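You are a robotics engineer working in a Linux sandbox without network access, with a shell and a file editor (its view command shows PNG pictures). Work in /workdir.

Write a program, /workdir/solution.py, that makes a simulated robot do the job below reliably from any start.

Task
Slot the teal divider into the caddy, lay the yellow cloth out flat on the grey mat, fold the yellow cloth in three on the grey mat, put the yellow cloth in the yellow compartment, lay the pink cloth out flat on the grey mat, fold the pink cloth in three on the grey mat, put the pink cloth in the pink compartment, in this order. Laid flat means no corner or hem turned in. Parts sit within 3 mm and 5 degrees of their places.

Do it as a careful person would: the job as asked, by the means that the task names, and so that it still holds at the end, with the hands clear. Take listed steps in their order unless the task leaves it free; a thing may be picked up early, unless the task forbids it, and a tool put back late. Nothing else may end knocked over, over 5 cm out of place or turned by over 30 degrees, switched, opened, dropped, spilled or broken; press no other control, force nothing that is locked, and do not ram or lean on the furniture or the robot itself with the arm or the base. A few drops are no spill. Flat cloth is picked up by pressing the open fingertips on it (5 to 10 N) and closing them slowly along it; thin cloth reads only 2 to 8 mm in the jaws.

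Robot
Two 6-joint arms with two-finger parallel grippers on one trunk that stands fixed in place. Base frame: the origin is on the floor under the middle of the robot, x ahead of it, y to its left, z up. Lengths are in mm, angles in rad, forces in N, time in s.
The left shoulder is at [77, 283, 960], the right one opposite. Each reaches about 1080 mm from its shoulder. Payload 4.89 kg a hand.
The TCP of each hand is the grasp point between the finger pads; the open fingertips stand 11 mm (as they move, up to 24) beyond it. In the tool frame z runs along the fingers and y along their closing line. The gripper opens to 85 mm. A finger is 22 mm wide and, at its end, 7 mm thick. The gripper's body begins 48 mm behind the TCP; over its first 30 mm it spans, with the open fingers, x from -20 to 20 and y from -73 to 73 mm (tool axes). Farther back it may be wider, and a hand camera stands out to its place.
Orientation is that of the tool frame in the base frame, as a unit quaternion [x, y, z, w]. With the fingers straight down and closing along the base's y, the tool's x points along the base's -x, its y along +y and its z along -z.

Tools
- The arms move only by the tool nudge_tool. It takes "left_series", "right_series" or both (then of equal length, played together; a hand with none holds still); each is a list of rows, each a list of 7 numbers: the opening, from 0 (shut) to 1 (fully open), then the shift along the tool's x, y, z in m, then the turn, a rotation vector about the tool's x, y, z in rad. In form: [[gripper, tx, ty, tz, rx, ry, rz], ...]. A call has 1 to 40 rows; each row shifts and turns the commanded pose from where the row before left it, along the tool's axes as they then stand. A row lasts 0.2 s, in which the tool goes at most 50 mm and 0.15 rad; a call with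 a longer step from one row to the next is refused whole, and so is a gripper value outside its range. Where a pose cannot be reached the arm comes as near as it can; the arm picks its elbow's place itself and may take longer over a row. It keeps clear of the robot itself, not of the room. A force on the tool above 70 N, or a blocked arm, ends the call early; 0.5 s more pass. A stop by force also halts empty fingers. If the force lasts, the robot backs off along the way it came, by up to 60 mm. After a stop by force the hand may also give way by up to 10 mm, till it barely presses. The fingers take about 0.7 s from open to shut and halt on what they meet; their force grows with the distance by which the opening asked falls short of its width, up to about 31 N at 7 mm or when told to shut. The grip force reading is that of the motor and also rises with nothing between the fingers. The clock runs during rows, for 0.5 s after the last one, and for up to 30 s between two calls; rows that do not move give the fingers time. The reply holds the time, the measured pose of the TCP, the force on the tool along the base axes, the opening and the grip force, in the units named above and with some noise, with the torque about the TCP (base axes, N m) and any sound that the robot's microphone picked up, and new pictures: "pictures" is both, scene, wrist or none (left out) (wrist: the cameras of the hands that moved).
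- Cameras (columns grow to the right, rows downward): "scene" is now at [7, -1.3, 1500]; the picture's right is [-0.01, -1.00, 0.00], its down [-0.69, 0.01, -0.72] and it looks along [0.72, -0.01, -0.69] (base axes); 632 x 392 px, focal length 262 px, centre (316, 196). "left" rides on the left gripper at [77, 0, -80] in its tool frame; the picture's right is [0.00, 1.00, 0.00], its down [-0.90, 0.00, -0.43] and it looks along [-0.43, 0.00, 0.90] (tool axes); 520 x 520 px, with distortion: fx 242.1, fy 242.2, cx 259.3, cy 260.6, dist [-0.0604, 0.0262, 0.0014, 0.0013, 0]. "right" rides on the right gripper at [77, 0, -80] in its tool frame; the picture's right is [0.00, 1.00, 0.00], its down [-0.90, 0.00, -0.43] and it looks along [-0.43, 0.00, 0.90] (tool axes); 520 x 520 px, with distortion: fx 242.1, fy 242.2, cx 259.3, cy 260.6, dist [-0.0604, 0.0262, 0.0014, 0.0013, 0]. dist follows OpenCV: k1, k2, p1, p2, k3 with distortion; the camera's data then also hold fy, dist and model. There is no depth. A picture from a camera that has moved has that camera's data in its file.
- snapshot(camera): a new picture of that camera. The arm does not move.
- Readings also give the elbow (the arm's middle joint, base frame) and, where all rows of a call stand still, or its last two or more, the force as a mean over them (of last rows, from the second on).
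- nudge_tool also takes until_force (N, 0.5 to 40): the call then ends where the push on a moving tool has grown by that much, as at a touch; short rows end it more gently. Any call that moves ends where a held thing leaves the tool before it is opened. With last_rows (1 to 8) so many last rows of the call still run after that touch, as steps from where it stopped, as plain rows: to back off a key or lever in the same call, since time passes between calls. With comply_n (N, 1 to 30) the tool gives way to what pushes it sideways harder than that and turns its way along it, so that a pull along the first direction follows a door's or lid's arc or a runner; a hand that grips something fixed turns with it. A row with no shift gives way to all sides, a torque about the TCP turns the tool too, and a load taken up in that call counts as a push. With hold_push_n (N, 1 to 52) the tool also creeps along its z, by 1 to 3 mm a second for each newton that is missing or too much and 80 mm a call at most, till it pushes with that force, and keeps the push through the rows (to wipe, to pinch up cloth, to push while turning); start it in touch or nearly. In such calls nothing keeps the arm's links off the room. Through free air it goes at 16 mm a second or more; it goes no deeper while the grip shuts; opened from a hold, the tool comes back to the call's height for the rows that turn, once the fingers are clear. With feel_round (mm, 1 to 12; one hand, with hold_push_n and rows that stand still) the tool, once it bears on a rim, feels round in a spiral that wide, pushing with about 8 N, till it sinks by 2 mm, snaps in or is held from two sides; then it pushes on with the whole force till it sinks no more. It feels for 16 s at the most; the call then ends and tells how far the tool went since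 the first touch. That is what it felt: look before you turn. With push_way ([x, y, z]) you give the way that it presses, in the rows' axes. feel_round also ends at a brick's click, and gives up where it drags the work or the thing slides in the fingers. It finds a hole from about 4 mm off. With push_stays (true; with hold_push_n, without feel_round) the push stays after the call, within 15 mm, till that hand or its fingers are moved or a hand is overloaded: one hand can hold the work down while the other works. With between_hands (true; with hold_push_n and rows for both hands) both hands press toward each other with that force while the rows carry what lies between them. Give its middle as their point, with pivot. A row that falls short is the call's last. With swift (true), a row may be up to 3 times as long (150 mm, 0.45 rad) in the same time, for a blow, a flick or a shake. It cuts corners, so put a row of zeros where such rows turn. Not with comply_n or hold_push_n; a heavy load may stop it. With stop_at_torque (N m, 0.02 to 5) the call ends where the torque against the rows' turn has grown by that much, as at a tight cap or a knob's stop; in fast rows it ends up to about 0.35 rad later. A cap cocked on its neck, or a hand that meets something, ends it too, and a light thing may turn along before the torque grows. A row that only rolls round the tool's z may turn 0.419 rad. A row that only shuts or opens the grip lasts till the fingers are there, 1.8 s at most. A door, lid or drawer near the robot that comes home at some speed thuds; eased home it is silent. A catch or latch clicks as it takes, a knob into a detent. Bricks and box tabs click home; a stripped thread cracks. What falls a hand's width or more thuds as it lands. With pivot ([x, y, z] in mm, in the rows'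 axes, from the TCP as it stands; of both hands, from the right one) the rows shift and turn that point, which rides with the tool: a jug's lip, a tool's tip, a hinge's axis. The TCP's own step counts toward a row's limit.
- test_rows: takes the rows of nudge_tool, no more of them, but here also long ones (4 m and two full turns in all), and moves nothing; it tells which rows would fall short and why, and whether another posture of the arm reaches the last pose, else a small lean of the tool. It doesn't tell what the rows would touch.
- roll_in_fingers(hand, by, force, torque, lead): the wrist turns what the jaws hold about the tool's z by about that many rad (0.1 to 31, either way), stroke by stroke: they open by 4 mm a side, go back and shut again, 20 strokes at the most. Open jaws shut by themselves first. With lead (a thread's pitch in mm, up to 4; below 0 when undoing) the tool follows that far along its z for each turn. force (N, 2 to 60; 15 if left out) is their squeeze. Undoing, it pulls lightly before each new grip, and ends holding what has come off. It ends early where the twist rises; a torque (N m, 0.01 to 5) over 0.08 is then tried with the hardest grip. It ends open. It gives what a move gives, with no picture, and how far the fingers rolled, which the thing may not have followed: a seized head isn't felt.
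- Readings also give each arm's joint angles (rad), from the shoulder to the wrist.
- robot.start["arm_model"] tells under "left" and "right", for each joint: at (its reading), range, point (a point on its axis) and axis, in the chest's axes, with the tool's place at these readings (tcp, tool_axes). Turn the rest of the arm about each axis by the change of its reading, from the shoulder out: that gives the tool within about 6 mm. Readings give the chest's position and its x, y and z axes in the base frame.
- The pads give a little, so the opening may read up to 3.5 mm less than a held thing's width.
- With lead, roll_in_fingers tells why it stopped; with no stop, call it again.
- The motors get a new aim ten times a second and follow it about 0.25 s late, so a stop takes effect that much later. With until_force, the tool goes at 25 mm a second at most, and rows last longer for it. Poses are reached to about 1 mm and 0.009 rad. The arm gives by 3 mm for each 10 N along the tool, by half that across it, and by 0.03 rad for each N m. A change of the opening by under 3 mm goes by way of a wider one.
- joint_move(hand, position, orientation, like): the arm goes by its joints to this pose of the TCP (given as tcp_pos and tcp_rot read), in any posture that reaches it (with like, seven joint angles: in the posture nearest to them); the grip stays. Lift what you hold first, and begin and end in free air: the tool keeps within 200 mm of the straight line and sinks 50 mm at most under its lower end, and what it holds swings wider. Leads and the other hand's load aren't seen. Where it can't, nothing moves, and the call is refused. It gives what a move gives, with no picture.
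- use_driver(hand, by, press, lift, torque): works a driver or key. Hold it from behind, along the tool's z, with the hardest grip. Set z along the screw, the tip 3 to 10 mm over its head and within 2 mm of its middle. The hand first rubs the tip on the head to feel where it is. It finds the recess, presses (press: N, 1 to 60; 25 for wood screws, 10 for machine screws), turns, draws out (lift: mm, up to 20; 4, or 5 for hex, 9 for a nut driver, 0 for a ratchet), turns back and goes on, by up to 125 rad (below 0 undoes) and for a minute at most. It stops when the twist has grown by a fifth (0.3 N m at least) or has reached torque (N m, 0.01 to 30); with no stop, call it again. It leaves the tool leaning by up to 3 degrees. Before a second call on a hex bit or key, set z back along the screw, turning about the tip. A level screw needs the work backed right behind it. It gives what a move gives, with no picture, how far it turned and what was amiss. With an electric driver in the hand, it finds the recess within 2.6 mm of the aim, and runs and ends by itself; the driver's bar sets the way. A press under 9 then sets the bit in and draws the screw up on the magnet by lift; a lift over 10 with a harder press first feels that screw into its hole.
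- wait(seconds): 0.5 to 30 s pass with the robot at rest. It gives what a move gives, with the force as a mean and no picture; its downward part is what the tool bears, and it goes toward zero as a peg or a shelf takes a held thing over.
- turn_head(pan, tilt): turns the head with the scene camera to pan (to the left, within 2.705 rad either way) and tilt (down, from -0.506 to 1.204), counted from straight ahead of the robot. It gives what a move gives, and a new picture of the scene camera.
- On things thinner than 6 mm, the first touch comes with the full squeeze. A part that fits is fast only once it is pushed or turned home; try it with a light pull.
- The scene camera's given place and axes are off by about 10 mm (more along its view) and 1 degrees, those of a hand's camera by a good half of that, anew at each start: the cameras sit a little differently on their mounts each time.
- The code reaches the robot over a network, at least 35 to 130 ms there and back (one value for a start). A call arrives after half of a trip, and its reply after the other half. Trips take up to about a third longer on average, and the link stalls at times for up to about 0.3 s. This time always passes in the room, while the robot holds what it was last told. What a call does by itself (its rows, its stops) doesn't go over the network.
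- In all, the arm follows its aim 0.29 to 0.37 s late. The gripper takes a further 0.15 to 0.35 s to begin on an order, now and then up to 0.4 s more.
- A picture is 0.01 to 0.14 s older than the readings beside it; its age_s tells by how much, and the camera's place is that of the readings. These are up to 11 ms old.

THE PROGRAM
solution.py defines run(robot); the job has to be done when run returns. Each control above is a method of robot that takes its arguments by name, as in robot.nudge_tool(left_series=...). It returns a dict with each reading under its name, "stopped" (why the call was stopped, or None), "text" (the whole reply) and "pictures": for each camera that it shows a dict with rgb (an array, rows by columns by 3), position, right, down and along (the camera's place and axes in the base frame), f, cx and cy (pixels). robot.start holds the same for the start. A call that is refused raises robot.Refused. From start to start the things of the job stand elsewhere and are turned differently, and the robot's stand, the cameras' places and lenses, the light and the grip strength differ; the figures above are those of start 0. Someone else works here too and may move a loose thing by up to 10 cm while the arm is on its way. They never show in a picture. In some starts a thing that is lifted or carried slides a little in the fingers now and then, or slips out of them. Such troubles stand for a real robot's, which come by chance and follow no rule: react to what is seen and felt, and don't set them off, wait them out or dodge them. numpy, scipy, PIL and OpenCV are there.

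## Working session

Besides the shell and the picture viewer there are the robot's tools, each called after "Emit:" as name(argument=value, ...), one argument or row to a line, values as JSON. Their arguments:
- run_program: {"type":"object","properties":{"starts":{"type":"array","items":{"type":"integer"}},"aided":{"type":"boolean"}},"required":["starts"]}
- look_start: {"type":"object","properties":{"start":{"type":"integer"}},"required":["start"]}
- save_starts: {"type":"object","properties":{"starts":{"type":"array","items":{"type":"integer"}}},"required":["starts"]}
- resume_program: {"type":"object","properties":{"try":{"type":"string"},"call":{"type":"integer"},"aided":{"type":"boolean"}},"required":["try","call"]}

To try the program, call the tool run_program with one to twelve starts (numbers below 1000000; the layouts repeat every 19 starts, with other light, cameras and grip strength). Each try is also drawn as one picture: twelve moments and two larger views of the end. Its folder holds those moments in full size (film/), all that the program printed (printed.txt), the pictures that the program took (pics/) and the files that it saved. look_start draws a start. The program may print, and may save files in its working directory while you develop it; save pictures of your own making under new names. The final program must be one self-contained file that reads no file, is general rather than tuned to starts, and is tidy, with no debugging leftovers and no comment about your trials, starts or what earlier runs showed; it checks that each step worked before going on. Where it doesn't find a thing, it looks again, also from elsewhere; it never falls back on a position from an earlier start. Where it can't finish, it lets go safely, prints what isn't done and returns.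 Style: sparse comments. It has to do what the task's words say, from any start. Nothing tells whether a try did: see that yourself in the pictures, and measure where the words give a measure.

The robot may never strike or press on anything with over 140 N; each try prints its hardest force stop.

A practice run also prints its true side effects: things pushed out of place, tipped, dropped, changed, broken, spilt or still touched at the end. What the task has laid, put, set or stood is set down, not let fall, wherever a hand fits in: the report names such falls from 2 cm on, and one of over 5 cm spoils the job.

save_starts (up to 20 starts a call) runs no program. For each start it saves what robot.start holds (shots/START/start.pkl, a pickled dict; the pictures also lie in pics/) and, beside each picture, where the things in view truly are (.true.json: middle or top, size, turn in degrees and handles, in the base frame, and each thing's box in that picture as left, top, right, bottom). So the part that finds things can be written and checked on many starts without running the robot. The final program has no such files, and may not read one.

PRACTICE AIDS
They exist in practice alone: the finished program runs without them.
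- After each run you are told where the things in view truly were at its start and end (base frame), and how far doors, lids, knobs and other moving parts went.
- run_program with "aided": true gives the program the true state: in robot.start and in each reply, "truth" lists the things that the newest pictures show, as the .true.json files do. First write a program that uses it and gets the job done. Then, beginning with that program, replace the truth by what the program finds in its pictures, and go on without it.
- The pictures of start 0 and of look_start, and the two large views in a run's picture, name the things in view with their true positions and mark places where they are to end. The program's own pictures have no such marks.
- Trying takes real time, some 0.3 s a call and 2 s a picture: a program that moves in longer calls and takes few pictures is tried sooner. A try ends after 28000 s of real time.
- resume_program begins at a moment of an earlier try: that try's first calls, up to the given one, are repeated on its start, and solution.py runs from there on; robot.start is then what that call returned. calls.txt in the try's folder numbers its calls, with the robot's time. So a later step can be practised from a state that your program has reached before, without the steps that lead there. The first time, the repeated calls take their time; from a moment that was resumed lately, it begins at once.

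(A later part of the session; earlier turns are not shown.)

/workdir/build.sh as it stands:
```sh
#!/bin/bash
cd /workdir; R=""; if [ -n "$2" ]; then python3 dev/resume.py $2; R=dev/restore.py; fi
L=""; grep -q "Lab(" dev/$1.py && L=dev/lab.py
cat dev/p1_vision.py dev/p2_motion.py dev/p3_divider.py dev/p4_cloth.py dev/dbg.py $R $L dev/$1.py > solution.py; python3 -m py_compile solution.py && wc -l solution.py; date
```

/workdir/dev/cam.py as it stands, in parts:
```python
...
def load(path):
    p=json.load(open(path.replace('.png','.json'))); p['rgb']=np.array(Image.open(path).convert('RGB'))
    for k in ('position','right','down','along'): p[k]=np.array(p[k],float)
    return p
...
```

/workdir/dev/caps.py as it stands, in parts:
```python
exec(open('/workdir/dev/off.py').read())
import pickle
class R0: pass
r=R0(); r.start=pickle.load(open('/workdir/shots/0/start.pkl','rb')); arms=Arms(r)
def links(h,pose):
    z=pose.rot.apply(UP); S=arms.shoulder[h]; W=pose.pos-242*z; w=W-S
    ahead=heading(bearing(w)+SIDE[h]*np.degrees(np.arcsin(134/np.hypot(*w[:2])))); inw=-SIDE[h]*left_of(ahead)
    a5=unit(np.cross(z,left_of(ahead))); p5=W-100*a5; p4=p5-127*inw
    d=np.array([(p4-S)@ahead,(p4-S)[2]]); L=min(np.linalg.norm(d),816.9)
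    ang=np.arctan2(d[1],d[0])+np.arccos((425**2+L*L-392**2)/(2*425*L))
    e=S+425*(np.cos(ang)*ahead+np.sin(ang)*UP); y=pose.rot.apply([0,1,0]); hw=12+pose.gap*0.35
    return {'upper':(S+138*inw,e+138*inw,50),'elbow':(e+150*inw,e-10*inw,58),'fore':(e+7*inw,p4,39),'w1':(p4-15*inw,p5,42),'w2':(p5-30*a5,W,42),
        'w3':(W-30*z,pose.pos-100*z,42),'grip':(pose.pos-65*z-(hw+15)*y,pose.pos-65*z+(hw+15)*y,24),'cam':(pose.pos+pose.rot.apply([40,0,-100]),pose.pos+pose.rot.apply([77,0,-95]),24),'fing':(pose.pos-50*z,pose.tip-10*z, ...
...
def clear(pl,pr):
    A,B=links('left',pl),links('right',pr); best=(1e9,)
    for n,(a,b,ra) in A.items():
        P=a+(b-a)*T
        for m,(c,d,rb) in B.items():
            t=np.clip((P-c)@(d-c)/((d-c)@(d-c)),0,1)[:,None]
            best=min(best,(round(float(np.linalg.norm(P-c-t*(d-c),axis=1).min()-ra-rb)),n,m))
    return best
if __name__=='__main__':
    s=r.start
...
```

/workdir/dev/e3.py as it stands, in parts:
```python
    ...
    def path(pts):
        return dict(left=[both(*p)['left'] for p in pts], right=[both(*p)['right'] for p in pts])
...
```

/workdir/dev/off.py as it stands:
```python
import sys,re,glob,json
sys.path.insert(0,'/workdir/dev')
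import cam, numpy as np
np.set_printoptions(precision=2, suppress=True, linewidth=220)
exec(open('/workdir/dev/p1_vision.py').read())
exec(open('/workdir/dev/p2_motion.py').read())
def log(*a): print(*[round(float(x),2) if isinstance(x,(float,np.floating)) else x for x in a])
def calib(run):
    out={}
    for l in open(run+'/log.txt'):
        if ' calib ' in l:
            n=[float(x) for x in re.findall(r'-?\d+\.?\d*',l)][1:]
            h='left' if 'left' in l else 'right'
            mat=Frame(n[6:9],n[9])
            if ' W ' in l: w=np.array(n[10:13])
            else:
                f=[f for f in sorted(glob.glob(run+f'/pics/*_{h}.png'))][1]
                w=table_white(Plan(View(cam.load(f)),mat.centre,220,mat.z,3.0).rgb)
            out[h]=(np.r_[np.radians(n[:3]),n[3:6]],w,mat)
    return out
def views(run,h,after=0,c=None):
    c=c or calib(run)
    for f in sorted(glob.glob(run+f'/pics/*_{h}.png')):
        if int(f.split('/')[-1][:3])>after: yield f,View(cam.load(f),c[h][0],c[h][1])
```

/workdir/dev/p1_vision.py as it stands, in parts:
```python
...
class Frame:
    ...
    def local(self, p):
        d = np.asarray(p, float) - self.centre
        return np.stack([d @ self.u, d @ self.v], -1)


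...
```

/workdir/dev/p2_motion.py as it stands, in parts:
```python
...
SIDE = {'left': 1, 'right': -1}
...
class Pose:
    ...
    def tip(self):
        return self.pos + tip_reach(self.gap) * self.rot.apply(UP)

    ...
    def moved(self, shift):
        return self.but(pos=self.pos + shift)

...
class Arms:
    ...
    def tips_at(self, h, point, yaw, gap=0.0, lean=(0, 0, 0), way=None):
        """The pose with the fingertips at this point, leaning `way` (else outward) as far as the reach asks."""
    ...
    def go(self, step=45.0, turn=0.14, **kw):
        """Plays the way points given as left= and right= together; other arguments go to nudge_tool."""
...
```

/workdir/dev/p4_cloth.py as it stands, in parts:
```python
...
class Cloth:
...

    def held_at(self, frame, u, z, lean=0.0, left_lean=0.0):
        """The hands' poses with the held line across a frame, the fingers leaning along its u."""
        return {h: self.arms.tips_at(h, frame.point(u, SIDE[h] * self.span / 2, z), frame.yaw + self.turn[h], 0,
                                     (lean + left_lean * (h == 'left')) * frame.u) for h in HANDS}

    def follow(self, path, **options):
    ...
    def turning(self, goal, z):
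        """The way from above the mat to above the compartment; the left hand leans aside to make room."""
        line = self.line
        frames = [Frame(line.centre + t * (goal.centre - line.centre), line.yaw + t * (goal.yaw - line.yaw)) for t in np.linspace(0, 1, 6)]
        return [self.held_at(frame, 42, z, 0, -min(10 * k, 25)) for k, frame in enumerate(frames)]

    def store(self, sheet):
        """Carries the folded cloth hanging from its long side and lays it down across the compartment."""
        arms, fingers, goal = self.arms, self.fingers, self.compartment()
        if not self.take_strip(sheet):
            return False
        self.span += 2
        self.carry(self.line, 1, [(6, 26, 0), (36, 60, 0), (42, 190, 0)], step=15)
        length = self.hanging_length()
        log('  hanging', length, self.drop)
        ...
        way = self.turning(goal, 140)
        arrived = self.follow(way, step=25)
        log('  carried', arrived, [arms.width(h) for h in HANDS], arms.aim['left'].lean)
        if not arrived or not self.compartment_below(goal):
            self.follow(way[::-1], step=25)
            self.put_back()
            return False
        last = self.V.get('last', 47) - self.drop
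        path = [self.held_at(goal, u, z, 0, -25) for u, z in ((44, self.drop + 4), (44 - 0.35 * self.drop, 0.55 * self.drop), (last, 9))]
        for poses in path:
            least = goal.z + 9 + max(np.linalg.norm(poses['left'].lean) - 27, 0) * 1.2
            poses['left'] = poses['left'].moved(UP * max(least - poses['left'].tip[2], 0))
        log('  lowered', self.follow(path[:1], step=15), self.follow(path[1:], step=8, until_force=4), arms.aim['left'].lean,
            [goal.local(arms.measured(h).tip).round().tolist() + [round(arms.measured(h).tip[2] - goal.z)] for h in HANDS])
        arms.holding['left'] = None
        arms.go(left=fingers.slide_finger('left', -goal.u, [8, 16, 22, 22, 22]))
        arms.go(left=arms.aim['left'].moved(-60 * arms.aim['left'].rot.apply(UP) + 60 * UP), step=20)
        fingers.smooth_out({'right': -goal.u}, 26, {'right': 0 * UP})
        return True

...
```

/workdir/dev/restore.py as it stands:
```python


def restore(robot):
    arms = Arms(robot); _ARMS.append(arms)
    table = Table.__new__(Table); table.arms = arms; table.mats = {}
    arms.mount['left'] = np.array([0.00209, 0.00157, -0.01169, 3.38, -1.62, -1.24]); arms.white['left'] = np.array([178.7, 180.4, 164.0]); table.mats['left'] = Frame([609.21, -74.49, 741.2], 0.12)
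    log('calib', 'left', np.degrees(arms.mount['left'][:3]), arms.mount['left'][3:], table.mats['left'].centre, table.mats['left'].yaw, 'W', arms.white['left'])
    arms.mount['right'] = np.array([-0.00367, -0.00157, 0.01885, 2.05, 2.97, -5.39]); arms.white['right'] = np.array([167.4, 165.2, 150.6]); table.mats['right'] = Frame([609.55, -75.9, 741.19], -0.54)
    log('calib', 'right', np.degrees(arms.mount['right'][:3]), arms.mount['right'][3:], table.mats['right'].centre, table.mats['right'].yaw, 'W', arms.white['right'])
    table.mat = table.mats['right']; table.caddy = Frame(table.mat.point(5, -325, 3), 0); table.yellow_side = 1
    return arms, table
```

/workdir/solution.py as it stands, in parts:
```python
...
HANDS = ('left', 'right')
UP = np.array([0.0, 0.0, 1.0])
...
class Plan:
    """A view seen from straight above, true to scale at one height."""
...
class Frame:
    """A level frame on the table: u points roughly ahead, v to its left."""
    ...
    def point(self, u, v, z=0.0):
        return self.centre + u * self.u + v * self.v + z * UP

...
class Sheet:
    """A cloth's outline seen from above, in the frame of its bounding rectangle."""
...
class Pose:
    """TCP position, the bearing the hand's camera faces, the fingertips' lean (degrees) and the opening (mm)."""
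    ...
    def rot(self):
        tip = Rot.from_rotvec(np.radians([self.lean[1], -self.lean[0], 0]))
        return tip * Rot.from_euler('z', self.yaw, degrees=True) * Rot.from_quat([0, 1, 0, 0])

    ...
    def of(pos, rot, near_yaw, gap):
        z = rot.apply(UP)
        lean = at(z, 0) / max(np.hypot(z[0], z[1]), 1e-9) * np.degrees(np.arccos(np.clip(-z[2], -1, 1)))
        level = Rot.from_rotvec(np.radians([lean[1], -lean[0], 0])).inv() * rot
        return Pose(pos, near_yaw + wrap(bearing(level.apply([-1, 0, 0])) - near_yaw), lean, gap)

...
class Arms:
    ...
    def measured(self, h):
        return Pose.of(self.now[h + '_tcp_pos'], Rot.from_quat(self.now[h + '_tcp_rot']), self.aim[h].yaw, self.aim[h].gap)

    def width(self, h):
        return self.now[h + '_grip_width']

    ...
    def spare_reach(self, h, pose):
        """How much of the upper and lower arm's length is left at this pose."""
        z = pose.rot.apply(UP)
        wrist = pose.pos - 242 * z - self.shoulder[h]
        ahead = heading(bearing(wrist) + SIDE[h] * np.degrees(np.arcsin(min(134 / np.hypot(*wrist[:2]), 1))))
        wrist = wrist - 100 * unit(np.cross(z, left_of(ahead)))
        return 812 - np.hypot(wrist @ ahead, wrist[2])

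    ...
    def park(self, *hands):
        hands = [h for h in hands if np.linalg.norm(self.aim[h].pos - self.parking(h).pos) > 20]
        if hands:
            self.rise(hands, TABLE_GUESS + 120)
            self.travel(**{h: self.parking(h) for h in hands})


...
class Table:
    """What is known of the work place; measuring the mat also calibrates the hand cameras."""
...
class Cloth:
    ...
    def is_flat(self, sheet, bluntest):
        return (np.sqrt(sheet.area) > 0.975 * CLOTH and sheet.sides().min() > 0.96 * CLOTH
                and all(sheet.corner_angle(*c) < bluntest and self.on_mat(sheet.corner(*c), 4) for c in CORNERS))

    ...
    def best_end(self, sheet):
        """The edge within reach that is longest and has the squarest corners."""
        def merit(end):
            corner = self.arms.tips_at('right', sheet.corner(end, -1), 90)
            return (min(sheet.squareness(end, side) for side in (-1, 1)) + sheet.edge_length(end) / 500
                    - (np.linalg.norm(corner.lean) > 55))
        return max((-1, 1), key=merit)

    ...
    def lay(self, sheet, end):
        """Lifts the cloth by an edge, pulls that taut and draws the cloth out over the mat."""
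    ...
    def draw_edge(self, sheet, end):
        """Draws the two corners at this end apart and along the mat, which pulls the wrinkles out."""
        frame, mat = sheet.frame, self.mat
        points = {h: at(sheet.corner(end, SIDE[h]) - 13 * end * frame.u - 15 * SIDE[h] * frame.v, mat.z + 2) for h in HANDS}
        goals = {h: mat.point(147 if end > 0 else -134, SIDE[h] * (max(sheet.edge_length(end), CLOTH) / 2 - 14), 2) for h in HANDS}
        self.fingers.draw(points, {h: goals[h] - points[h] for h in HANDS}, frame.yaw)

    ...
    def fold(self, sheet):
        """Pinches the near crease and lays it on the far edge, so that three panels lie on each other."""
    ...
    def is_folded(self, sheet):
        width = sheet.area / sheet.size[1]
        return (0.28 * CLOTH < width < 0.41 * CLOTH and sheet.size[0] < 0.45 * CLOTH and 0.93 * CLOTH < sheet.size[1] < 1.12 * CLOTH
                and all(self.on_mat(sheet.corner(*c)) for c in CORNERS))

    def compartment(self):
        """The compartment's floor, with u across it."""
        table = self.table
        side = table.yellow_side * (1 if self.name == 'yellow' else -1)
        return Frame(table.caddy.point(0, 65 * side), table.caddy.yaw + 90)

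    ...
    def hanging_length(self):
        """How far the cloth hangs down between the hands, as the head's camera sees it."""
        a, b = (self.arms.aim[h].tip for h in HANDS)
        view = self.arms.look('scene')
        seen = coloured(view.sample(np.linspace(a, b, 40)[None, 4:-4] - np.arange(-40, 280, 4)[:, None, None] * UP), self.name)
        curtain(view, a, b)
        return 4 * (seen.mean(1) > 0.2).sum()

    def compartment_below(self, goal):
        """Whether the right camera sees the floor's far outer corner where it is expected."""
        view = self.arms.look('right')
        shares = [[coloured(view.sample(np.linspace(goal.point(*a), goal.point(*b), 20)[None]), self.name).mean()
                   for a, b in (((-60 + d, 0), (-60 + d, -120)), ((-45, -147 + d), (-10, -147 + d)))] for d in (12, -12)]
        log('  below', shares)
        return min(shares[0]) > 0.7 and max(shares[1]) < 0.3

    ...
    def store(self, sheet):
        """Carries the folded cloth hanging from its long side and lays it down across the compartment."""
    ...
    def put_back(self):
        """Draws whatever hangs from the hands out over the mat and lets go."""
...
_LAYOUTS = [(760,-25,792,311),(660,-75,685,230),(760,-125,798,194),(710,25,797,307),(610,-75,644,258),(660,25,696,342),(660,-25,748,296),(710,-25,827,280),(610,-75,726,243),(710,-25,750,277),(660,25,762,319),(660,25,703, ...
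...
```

```bash
cd /workdir && cat dev/cam.py && cat > dev/mock.py <<'EOF'
# dry run of the cloth moves on an ideal robot: catches exceptions, reports reach and arm clearance
import sys,os,pickle
os.chdir('/tmp'); sys.path.insert(0,'/workdir/dev')
src=open('/workdir/solution.py').read(); exec(src)
import cam
caps=open('/workdir/dev/caps.py').read(); exec(caps[caps.index('def links'):caps.index("if __name__")])
def log(*a): pass
def show(*a): pass
def curtain(*a): pass
class Mock:
    class Refused(Exception): pass
    def __init__(s):
        s.start=pickle.load(open('/workdir/shots/0/start.pkl','rb')); s.now=dict(s.start); s.rec=[]
    def nudge_tool(s,**kw):
        rows={h:kw[h+'_series'] for h in HANDS if h+'_series' in kw}
        for i in range(len(next(iter(rows.values())))):
            for h,r in rows.items():
                g,*t=r[i]; R=Rot.from_quat(s.now[h+'_tcp_rot'])
                assert np.linalg.norm(t[:3])<0.0501 and np.linalg.norm(t[3:])<0.1501,(t,)
                s.now[h+'_tcp_pos']=(np.array(s.now[h+'_tcp_pos'])+R.apply(t[:3])*1000).tolist(); s.now[h+'_tcp_rot']=(R*Rot.from_rotvec(t[3:])).as_quat().tolist()
                s.now[h+'_grip_width']=max(g*85,2)
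            s.rec.append({h:Pose.of(s.now[h+'_tcp_pos'],Rot.from_quat(s.now[h+'_tcp_rot']),0,s.now[h+'_grip_width']) for h in HANDS})
        return dict(s.now,stopped=None,time_s=0)
    def snapshot(s,camera): return s.start
    def turn_head(s,**k): return s.start
def rect(c,size,z=743):
    p=Plan.__new__(Plan); p.origin=np.array(c[:2],float)-260; p.res=1.; p.z=z
    m=np.zeros((520,520),bool); m[260-size[1]//2:260+size[1]//2,260-size[0]//2:260+size[0]//2]=1
    return Sheet(p,m)
def report(tag):
    rec=r.rec; r.rec=[]
    if not rec: return ''
    c=min(clear(p['left'],p['right']) for p in rec[::2]); sp=min(arms.spare_reach(h,p[h]) for p in rec for h in HANDS)
    far=max((p[h].pos-242*p[h].rot.apply(UP))[0] for p in rec for h in HANDS)
    return f"{tag}: clr {c[0]}{'' if c[0]>40 else c[1:]} reach {sp:.0f} wx {far-tab.mat.centre[0]:.0f} |"
Cloth.unmoved=lambda *a:True
if __name__=='__main__':
  for k in map(int,sys.argv[1:]):
    r=Mock(); arms=Arms(r); L=_LAYOUTS[k]; tab=Table.__new__(Table); tab.arms=arms
    tab.mat=Frame((*L[:2],741),0); tab.caddy=Frame((L[0]+5,L[1]-325,745),0); tab.yellow_side=1; out=[]
    for name in ('yellow','pink'):
        c=Cloth(tab,name); arms.park(*HANDS); r.rec=[]; m=tab.mat
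        c.lay(rect((L[2]+(-90 if name=='yellow' else 88),L[3]),(190,186),749),1 if name=='yellow' else -1); out.append(report('lay'))
        if name=='pink':
            c.lay(rect(m.centre,(260,260)),1);c.lay(rect(m.centre,(260,260)),-1); c.draw_edge(rect(m.centre,(260,260)),1); c.draw_edge(rect(m.centre,(260,260)),-1); out.append(report('relay'))
            c.fold(rect(m.point(-18,0),(260,260))); out.append(report('fold'))
        c.hanging_length=lambda:60; c.compartment_below=lambda g:True
        c.store(rect(m.point(68,0),(94,264))); out.append(report('store'))
    c.compartment_below=lambda g:False; c.store(rect(m.point(68,0),(94,264))); out.append(report('back'))
    arms.holding['left']=0.8; c.put_back(); out.append(report('one'))
    Cloth.hanging_length(c); Cloth.compartment_below(c,c.compartment()); c.is_folded(rect(m.point(68,0),(94,264))); c.best_end(rect(m.centre,(260,260))); c.is_flat(rect(m.centre,(260,260)),112)
    print(k,*out)
EOF
python3 dev/mock.py 0 2 4 12 14 17 7
```

```text
import json, numpy as np, cv2
from PIL import Image
def load(path):
    p=json.load(open(path.replace('.png','.json'))); p['rgb']=np.array(Image.open(path).convert('RGB'))
    for k in ('position','right','down','along'): p[k]=np.array(p[k],float)
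    return p
def project(p,X):
    X=np.asarray(X,float); d=X-p['position']
    z=d@p['along']; x=d@p['right']/z; y=d@p['down']/z
    k1,k2,p1,p2,k3=p.get('dist',[0]*5)
    r2=x*x+y*y; s=1+r2*(k1+r2*(k2+r2*k3))
    xd=x*s+2*p1*x*y+p2*(r2+2*x*x); yd=y*s+p1*(r2+2*y*y)+2*p2*x*y
    return np.stack([p['f']*xd+p['cx'],p.get('fy',p['f'])*yd+p['cy']],-1)
def ortho(p,x0,x1,y0,y1,z,res=1.0):
    xs=np.arange(x1,x0,-res); ys=np.arange(y1,y0,-res)
    X,Y=np.meshgrid(xs,ys,indexing='ij')
    uv=project(p,np.stack([X,Y,np.full_like(X,z)],-1)).astype(np.float32)
    return cv2.remap(p['rgb'],uv[...,0],uv[...,1],cv2.INTER_CUBIC)
def rays(p,uv):
    uv=np.asarray(uv,float).reshape(-1,1,2)
    K=np.array([[p['f'],0,p['cx']],[0,p.get('fy',p['f']),p['cy']],[0,0,1]])
    n=cv2.undistortPoints(uv,K,np.array(p.get('dist',[0]*5),float)).reshape(-1,2)
    d=n[:,:1]*p['right']+n[:,1:]*p['down']+p['along']
    return d/np.linalg.norm(d,axis=1,keepdims=True)
def tri(obs):
    A=0;b=0
    for p,uv in obs:
        d=rays(p,uv)[0]; M=np.eye(3)-np.outer(d,d); A=A+M; b=b+M@p['position']
    return np.linalg.solve(A,b)
def plane(p,uv,z):
    d=rays(p,uv); return p['position']+d*((z-p['position'][2])/d[:,2:])
0 lay: clr 43 reach 8 wx 128 | store: clr 34('w3', 'w2') reach 22 wx 139 | lay: clr 395 reach 144 wx 39 | relay: clr 145 reach 4 wx 147 | fold: clr 141 reach 8 wx 160 | store: clr 52 reach 4 wx 143 | back: clr 61 reach 10 wx 139 | one: clr 79 reach 16 wx 47 |
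2 lay: clr 55 reach -13 wx 128 | store: clr 39('w3', 'w2') reach -10 wx 139 | lay: clr 68 reach -2 wx 161 | relay: clr 145 reach -18 wx 161 | fold: clr 141 reach 9 wx 186 | store: clr 77 reach -48 wx 169 | back: clr 77 reach 8 wx 139 | one: clr 79 reach 10 wx 18 |
4 lay: clr 54 reach 81 wx 128 | store: clr 29('w3', 'w2') reach 117 wx 139 | lay: clr 55 reach 17 wx 205 | relay: clr 145 reach 36 wx 205 | fold: clr 141 reach 12 wx 286 | store: clr 22('w3', 'w2') reach 4 wx 276 | back: clr 38('w3', 'w2') reach 40 wx 140 | one: clr 79 reach 11 wx 127 |
12 lay: clr 31('w2', 'w2') reach 9 wx 128 | store: clr 45 reach 46 wx 139 | lay: clr 395 reach 174 wx 71 | relay: clr 145 reach 10 wx 191 | fold: clr 141 reach 10 wx 213 | store: clr 32('w3', 'w2') reach 19 wx 204 | back: clr 48 reach 15 wx 140 | one: clr 79 reach 9 wx 116 |
14 lay: clr 55 reach 53 wx 128 | store: clr 30('w3', 'w2') reach 44 wx 139 | lay: clr 55 reach 10 wx 191 | relay: clr 145 reach 10 wx 191 | fold: clr 141 reach 10 wx 213 | store: clr 56 reach 3 wx 204 | back: clr 64 reach 11 wx 140 | one: clr 79 reach 15 wx 65 |
17 lay: clr 45 reach 9 wx 128 | store: clr 39('w3', 'w2') reach 21 wx 139 | lay: clr 395 reach 146 wx 38 | relay: clr 145 reach 4 wx 147 | fold: clr 141 reach 9 wx 160 | store: clr 28('w3', 'w2') reach 2 wx 143 | back: clr 48 reach 11 wx 139 | one: clr 79 reach 9 wx 68 |
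7 lay: clr 35('w2', 'w2') reach 10 wx 128 | store: clr 34('w3', 'w2') reach 67 wx 139 | lay: clr 397 reach 103 wx 124 | relay: clr 145 reach 8 wx 184 | fold: clr 141 reach 8 wx 204 | store: clr 31('w3', 'w2') reach 0 wx 187 | back: clr 50 reach 14 wx 140 | one: clr 79 reach 9 wx 86 |
```

```bash
cd /workdir && cat > /tmp/m2.py <<'EOF'
import sys
src=open('/workdir/dev/mock.py').read().split("if __name__=='__main__':")[0]; exec(src)
k=int(sys.argv[1]); name=sys.argv[2]
r=Mock(); arms=Arms(r); L=_LAYOUTS[k]; tab=Table.__new__(Table); tab.arms=arms
tab.mat=Frame((*L[:2],741),0); tab.caddy=Frame((L[0]+5,L[1]-325,745),0); tab.yellow_side=1
c=Cloth(tab,name); arms.park(*HANDS); m=tab.mat
c.hanging_length=lambda:60; c.compartment_below=lambda g:True
r.rec=[]; c.store(rect(m.point(68,0),(94,264))); g=c.compartment()
for p in r.rec[55::3]:
    print(g.local(p['left'].tip).round(),round(p['left'].tip[2]-745),p['left'].lean[:2].round(),round(p['left'].yaw),round(arms.spare_reach('left',p['left'])),round(arms.spare_reach('right',p['right'])),clear(p['left'],p['right']))
EOF
python3 /tmp/m2.py 2 pink; echo; python3 /tmp/m2.py 4 pink
```

```text
[500. -91.] 186 [ 5. -3.] -90 10 67 (86, 'w3', 'cam')
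[483. -79.] 136 [ 2. -4.] -86 13 79 (85, 'w3', 'cam')
[430. -45.] 137 [-1. -9.] -72 14 71 (96, 'w3', 'cam')
[369. -10.] 137 [ -6. -17.] -59 16 64 (104, 'w3', 'cam')
[311.  19.] 138 [ -8. -22.] -47 14 61 (105, 'w3', 'cam')
[255.  46.] 138 [ -9. -26.] -36 8 59 (105, 'w3', 'cam')
[193.  68.] 139 [ -4. -30.] -25 16 63 (107, 'w3', 'cam')
[130.  88.] 139 [  3. -36.] -14 19 68 (115, 'w3', 'cam')
[ 64. 105.] 140 [ 11. -44.] -4 15 77 (126, 'grip', 'cam')
[ 43. 111.] 115 [ 14. -47.] 0 11 86 (130, 'grip', 'cam')
[ 44. 111.] 78 [ 14. -47.] 0 11 94 (130, 'grip', 'cam')
[ 35. 111.] 69 [ 22. -58.] 0 14 97 (137, 'fing', 'cam')
[ 23. 111.] 75 [ 33. -75.] 0 -18 99 (127, 'fing', 'cam')
[  4. 111.] 75 [ 32. -76.] 0 -33 98 (122, 'fing', 'cam')
[-14. 111.] 75 [ 32. -76.] 0 -48 97 (118, 'fing', 'cam')
[-17. 114.] 85 [ 32. -76.] 0 -46 97 (118, 'fing', 'cam')
[ -6. 119.] 99 [ 32. -76.] 0 -32 97 (120, 'fing', 'cam')
[ 27. 133.] 140 [ 32. -76.] 0 11 97 (124, 'fing', 'w2')
[ 38. 137.] 154 [ 32. -76.] 0 25 97 (119, 'fing', 'w2')
[ 38. 137.] 154 [ 32. -76.] 0 25 97 (119, 'fing', 'w2')
[ 38. 137.] 154 [ 32. -76.] 0 25 96 (120, 'fing', 'w2')
[ 38. 137.] 154 [ 32. -76.] 0 25 95 (121, 'fing', 'w2')
[ 38. 137.] 154 [ 32. -76.] 0 25 93 (138, 'fing', 'w2')

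[500. -91.] 161 [0. 0.] -90 138 200 (79, 'w3', 'cam')
[465. -68.] 136 [-5. -2.] -81 130 207 (78, 'w3', 'cam')
[410. -33.] 137 [-11.  -5.] -68 112 204 (81, 'w3', 'cam')
[348.   2.] 138 [-16. -12.] -54 105 200 (85, 'w3', 'cam')
[292.  28.] 138 [-15. -17.] -43 112 201 (85, 'w3', 'cam')
[234.  53.] 139 [-13. -21.] -32 113 203 (87, 'w3', 'cam')
[173.  75.] 139 [ -9. -23.] -22 105 208 (85, 'w3', 'w2')
[108.  94.] 140 [ -5. -24.] -11 82 217 (61, 'w3', 'w2')
[ 42. 111.] 140 [ -0. -25.] 0 50 227 (45, 'w3', 'w2')
[ 43. 111.] 103 [ -0. -25.] 0 56 239 (46, 'w2', 'w2')
[ 44. 111.] 65 [ -0. -25.] 0 61 247 (46, 'w2', 'w2')
[ 31. 111.] 46 [ -0. -25.] 0 51 251 (45, 'w2', 'w2')
[ 17. 111.] 30 [ -0. -25.] 0 39 253 (43, 'w3', 'w2')
[ -2. 111.] 17 [ -0. -25.] 0 23 254 (42, 'w2', 'w2')
[-18. 111.] 11 [ -0. -25.] 0 9 254 (39, 'w2', 'w2')
[-24. 111.] 14 [ -0. -25.] 0 4 254 (35, 'w2', 'w2')
[-15. 111.] 52 [ -0. -25.] 0 10 254 (30, 'w3', 'w2')
[ -3. 111.] 109 [ -0. -25.] 0 16 254 (24, 'w3', 'w2')
[  1. 111.] 128 [ -0. -25.] 0 17 254 (22, 'w3', 'w2')
[  1. 111.] 128 [ -0. -25.] 0 17 254 (22, 'w3', 'w2')
[  1. 111.] 128 [ -0. -25.] 0 17 253 (24, 'w3', 'w2')
[  1. 111.] 128 [ -0. -25.] 0 17 252 (27, 'w3', 'w2')
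[  1. 111.] 128 [ -0. -25.] 0 17 249 (32, 'w3', 'w2')
```

```bash
cd /workdir && python3 - <<'EOF'
import pickle,numpy as np
s=pickle.load(open('shots/0/start.pkl','rb'))
m=s['arm_model']['left']
for k,v in m.items(): print(k,np.round(np.array(v),2).tolist())
print(s['chest position'])
EOF
```

```text
at [-0.12, 0.28, 0.0, 1.45, 1.72, 1.57, -0.12]
range [[-2.97, 2.97], [-1.66, 1.95], [0.0, 0.0], [0.03, 2.86], [-1.15, 4.76], [-2.97, 2.97], [-3.05, 3.05]]
point [[60.0, 420.0, 0.0], [76.8, 283.0, 0.0], [76.8, 283.0, 0.0], [175.7, 427.2, 409.0], [560.3, 474.4, 350.2], [575.8, 348.4, 350.2], [675.1, 360.6, 250.2]]
axis [[0.0, 0.0, -1.0], [-0.12, 0.99, 0.0], [0.0, 0.0, 0.0], [-0.12, 0.99, 0.0], [0.12, -0.99, 0.0], [0.99, 0.12, 0.0], [-0.0, 0.0, 1.0]]Traceback (most recent call last):
    return bound(*args, **kwds)
numpy._core._exceptions._UFuncOutputCastingError: Cannot cast ufunc 'multiply' output from dtype('float64') to dtype('bool') with casting rule 'same_kind'

During handling of the above exception, another exception occurred:

Traceback (most recent call last):
  File "<stdin>", line 4, in <module>
numpy._core._exceptions._UFuncOutputCastingError: Cannot cast ufunc 'multiply' output from dtype('float64') to dtype('bool') with casting rule 'same_kind'
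```

```bash
cd /workdir && python3 - <<'EOF'
s=open('dev/p4_cloth.py').read()
s=s.replace('''    def held_at(self, frame, u, z, lean=0.0, left_lean=0.0):
        """The hands' poses with the held line across a frame, the fingers leaning along its u."""
        return {h: self.arms.tips_at(h, frame.point(u, SIDE[h] * self.span / 2, z), frame.yaw + self.turn[h], 0,
                                     (lean + left_lean * (h == 'left')) * frame.u) for h in HANDS}
''','''    def held_at(self, frame, u, z, lean=0.0, apart=0.0):
        """The hands' poses with the held line across a frame; the fingers lean along its u, or the wrists apart."""
        return {h: self.arms.tips_at(h, frame.point(u, SIDE[h] * self.span / 2, z), frame.yaw + self.turn[h], 0,
                                     (lean + apart * (-25 if h == 'left' else 12)) * frame.u) for h in HANDS}
''')
s=s.replace("return [self.held_at(frame, 42, z, 0, -min(10 * k, 25)) for k, frame in enumerate(frames)]","return [self.held_at(frame, 42, z, 0, min(k / 3, 1)) for k, frame in enumerate(frames)]")
a=s.index("        path = [self.held_at(goal, u, z, 0, -25)"); b=s.index("        log('  lowered'")
s=s[:a]+'''        path = [self.held_in(goal, u, z) for u, z in ((44, self.drop + 4), (44 - 0.35 * self.drop, 0.55 * self.drop), (last, 9))]
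'''+s[b:]
s=s.replace('''    def store(self, sheet):''','''    def held_in(self, goal, u, z):
        """Poses within the compartment; where the left hand has to lean far, it stays back and above the divider."""
        for back in range(0, 80, 4):
            left = self.held_at(goal, u + back, z, 0, 1)['left']
            lean = np.linalg.norm(left.lean)
            if lean < 52:
                break
        least = goal.z + 9 + 1.2 * max(lean - 27, 0)
        return {'left': left.moved(UP * max(least - left.tip[2], 0)), 'right': self.held_at(goal, u, z, 0, 1)['right']}

    def store(self, sheet):''')
s=s.replace('''        arms.go(left=arms.aim['left'].moved(-60 * arms.aim['left'].rot.apply(UP) + 60 * UP), step=20)
''','''        clear = arms.aim['left'].moved(-50 * arms.aim['left'].rot.apply(UP) + 30 * UP)
        arms.go(left=[clear, clear.moved(120 * goal.u + 50 * UP)], step=25)
        arms.go(right=arms.tips_at('right', arms.aim['right'].tip, arms.aim['right'].yaw))
''')
open('dev/p4_cloth.py','w').write(s)
EOF
./build.sh e16; python3 dev/mock.py 0 2 4 12 14 17 7 | sed 's/lay: [^|]*|//g'; python3 /tmp/m2.py 2 pink | tail -19; python3 /tmp/m2.py 14 pink | tail -19 | head -9
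```

```text
1364 solution.py
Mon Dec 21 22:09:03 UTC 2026
0  store: clr 76 reach 22 wx 123 |  re fold: clr 141 reach 8 wx 160 | store: clr 77 reach 4 wx 143 | back: clr 77 reach 10 wx 116 | one: clr 79 reach 16 wx 47 |
2  store: clr 77 reach -10 wx 123 |  re fold: clr 141 reach 9 wx 186 | store: clr 77 reach 8 wx 169 | back: clr 77 reach 8 wx 131 | one: clr 79 reach 10 wx 18 |
4  store: clr 69 reach 117 wx 123 |  re fold: clr 141 reach 12 wx 286 | store: clr 59 reach 4 wx 276 | back: clr 76 reach 50 wx 140 | one: clr 79 reach 11 wx 127 |
12  store: clr 77 reach 46 wx 123 |  re fold: clr 141 reach 10 wx 213 | store: clr 73 reach 19 wx 204 | back: clr 76 reach 15 wx 140 | one: clr 79 reach 9 wx 116 |
14  store: clr 71 reach 46 wx 123 |  re fold: clr 141 reach 10 wx 213 | store: clr 77 reach 3 wx 204 | back: clr 77 reach 11 wx 140 | one: clr 79 reach 15 wx 65 |
17  store: clr 77 reach 23 wx 123 |  re fold: clr 141 reach 9 wx 160 | store: clr 69 reach 2 wx 143 | back: clr 76 reach 11 wx 116 | one: clr 79 reach 9 wx 68 |
7  store: clr 76 reach 67 wx 123 |  re fold: clr 141 reach 8 wx 204 | store: clr 71 reach 0 wx 187 | back: clr 77 reach 14 wx 140 | one: clr 79 reach 9 wx 86 |
[173.  75.] 139 [ -2. -32.] -22 16 84 (119, 'grip', 'cam')
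[108.  94.] 139 [  6. -39.] -11 19 79 (126, 'grip', 'cam')
[ 42. 111.] 140 [ 14. -47.] 0 10 74 (137, 'grip', 'cam')
[ 43. 111.] 103 [ 14. -47.] 0 11 83 (137, 'grip', 'cam')
[ 44. 111.] 65 [ 14. -47.] 0 11 90 (137, 'grip', 'cam')
[ 43. 111.] 49 [ 15. -48.] 0 11 91 (143, 'grip', 'cam')
[ 43. 111.] 38 [ 16. -48.] 0 11 91 (149, 'fing', 'cam')
[ 45. 111.] 38 [ 16. -48.] 0 12 89 (150, 'fing', 'cam')
[ 43. 111.] 40 [ 16. -48.] 0 11 87 (150, 'fing', 'cam')
[ 39. 112.] 46 [ 16. -48.] 0 8 87 (146, 'fing', 'cam')
[ 63. 120.] 87 [ 16. -48.] 0 36 87 (151, 'grip', 'w2')
[116. 124.] 124 [ 16. -48.] 0 82 87 (174, 'grip', 'w2')
[176. 124.] 149 [ 16. -48.] 0 128 87 (202, 'grip', 'elbow')
[196. 124.] 157 [ 16. -48.] 0 143 97 (181, 'fing', 'w2')
[196. 124.] 157 [ 16. -48.] 0 143 97 (181, 'fing', 'w2')
[196. 124.] 157 [ 16. -48.] 0 143 97 (181, 'fing', 'w2')
[196. 124.] 157 [ 16. -48.] 0 143 96 (186, 'fing', 'w2')
[196. 124.] 157 [ 16. -48.] 0 143 95 (190, 'fing', 'w2')
[196. 124.] 157 [ 16. -48.] 0 143 90 (210, 'grip', 'w2')
[152.  83.] 139 [ -8. -24.] -18 34 132 (98, 'w3', 'cam')
[ 86. 100.] 140 [ -2. -27.] -7 23 130 (98, 'w3', 'w2')
[ 42. 111.] 128 [  2. -28.] 0 12 132 (95, 'w3', 'w2')
[ 43. 111.] 90 [  1. -27.] 0 13 141 (91, 'w3', 'w2')
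[ 40. 111.] 59 [  2. -27.] 0 13 146 (92, 'w3', 'w2')
[ 27. 111.] 40 [  3. -29.] 0 12 148 (100, 'w3', 'w2')
[ 10. 111.] 30 [  5. -33.] 0 12 148 (111, 'w3', 'w2')
[ -8. 111.] 26 [  7. -37.] 0 11 147 (120, 'grip', 'cam')
[-20. 111.] 29 [  8. -39.] 0 5 146 (118, 'grip', 'cam')
```

```bash
cd /workdir && sed -i 's/least = goal.z + 9 + 1.2 \* max/least = goal.z + 9 + 1.4 * max/' dev/p4_cloth.py && ./build.sh e16
```

```text
1364 solution.py
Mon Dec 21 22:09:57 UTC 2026
```

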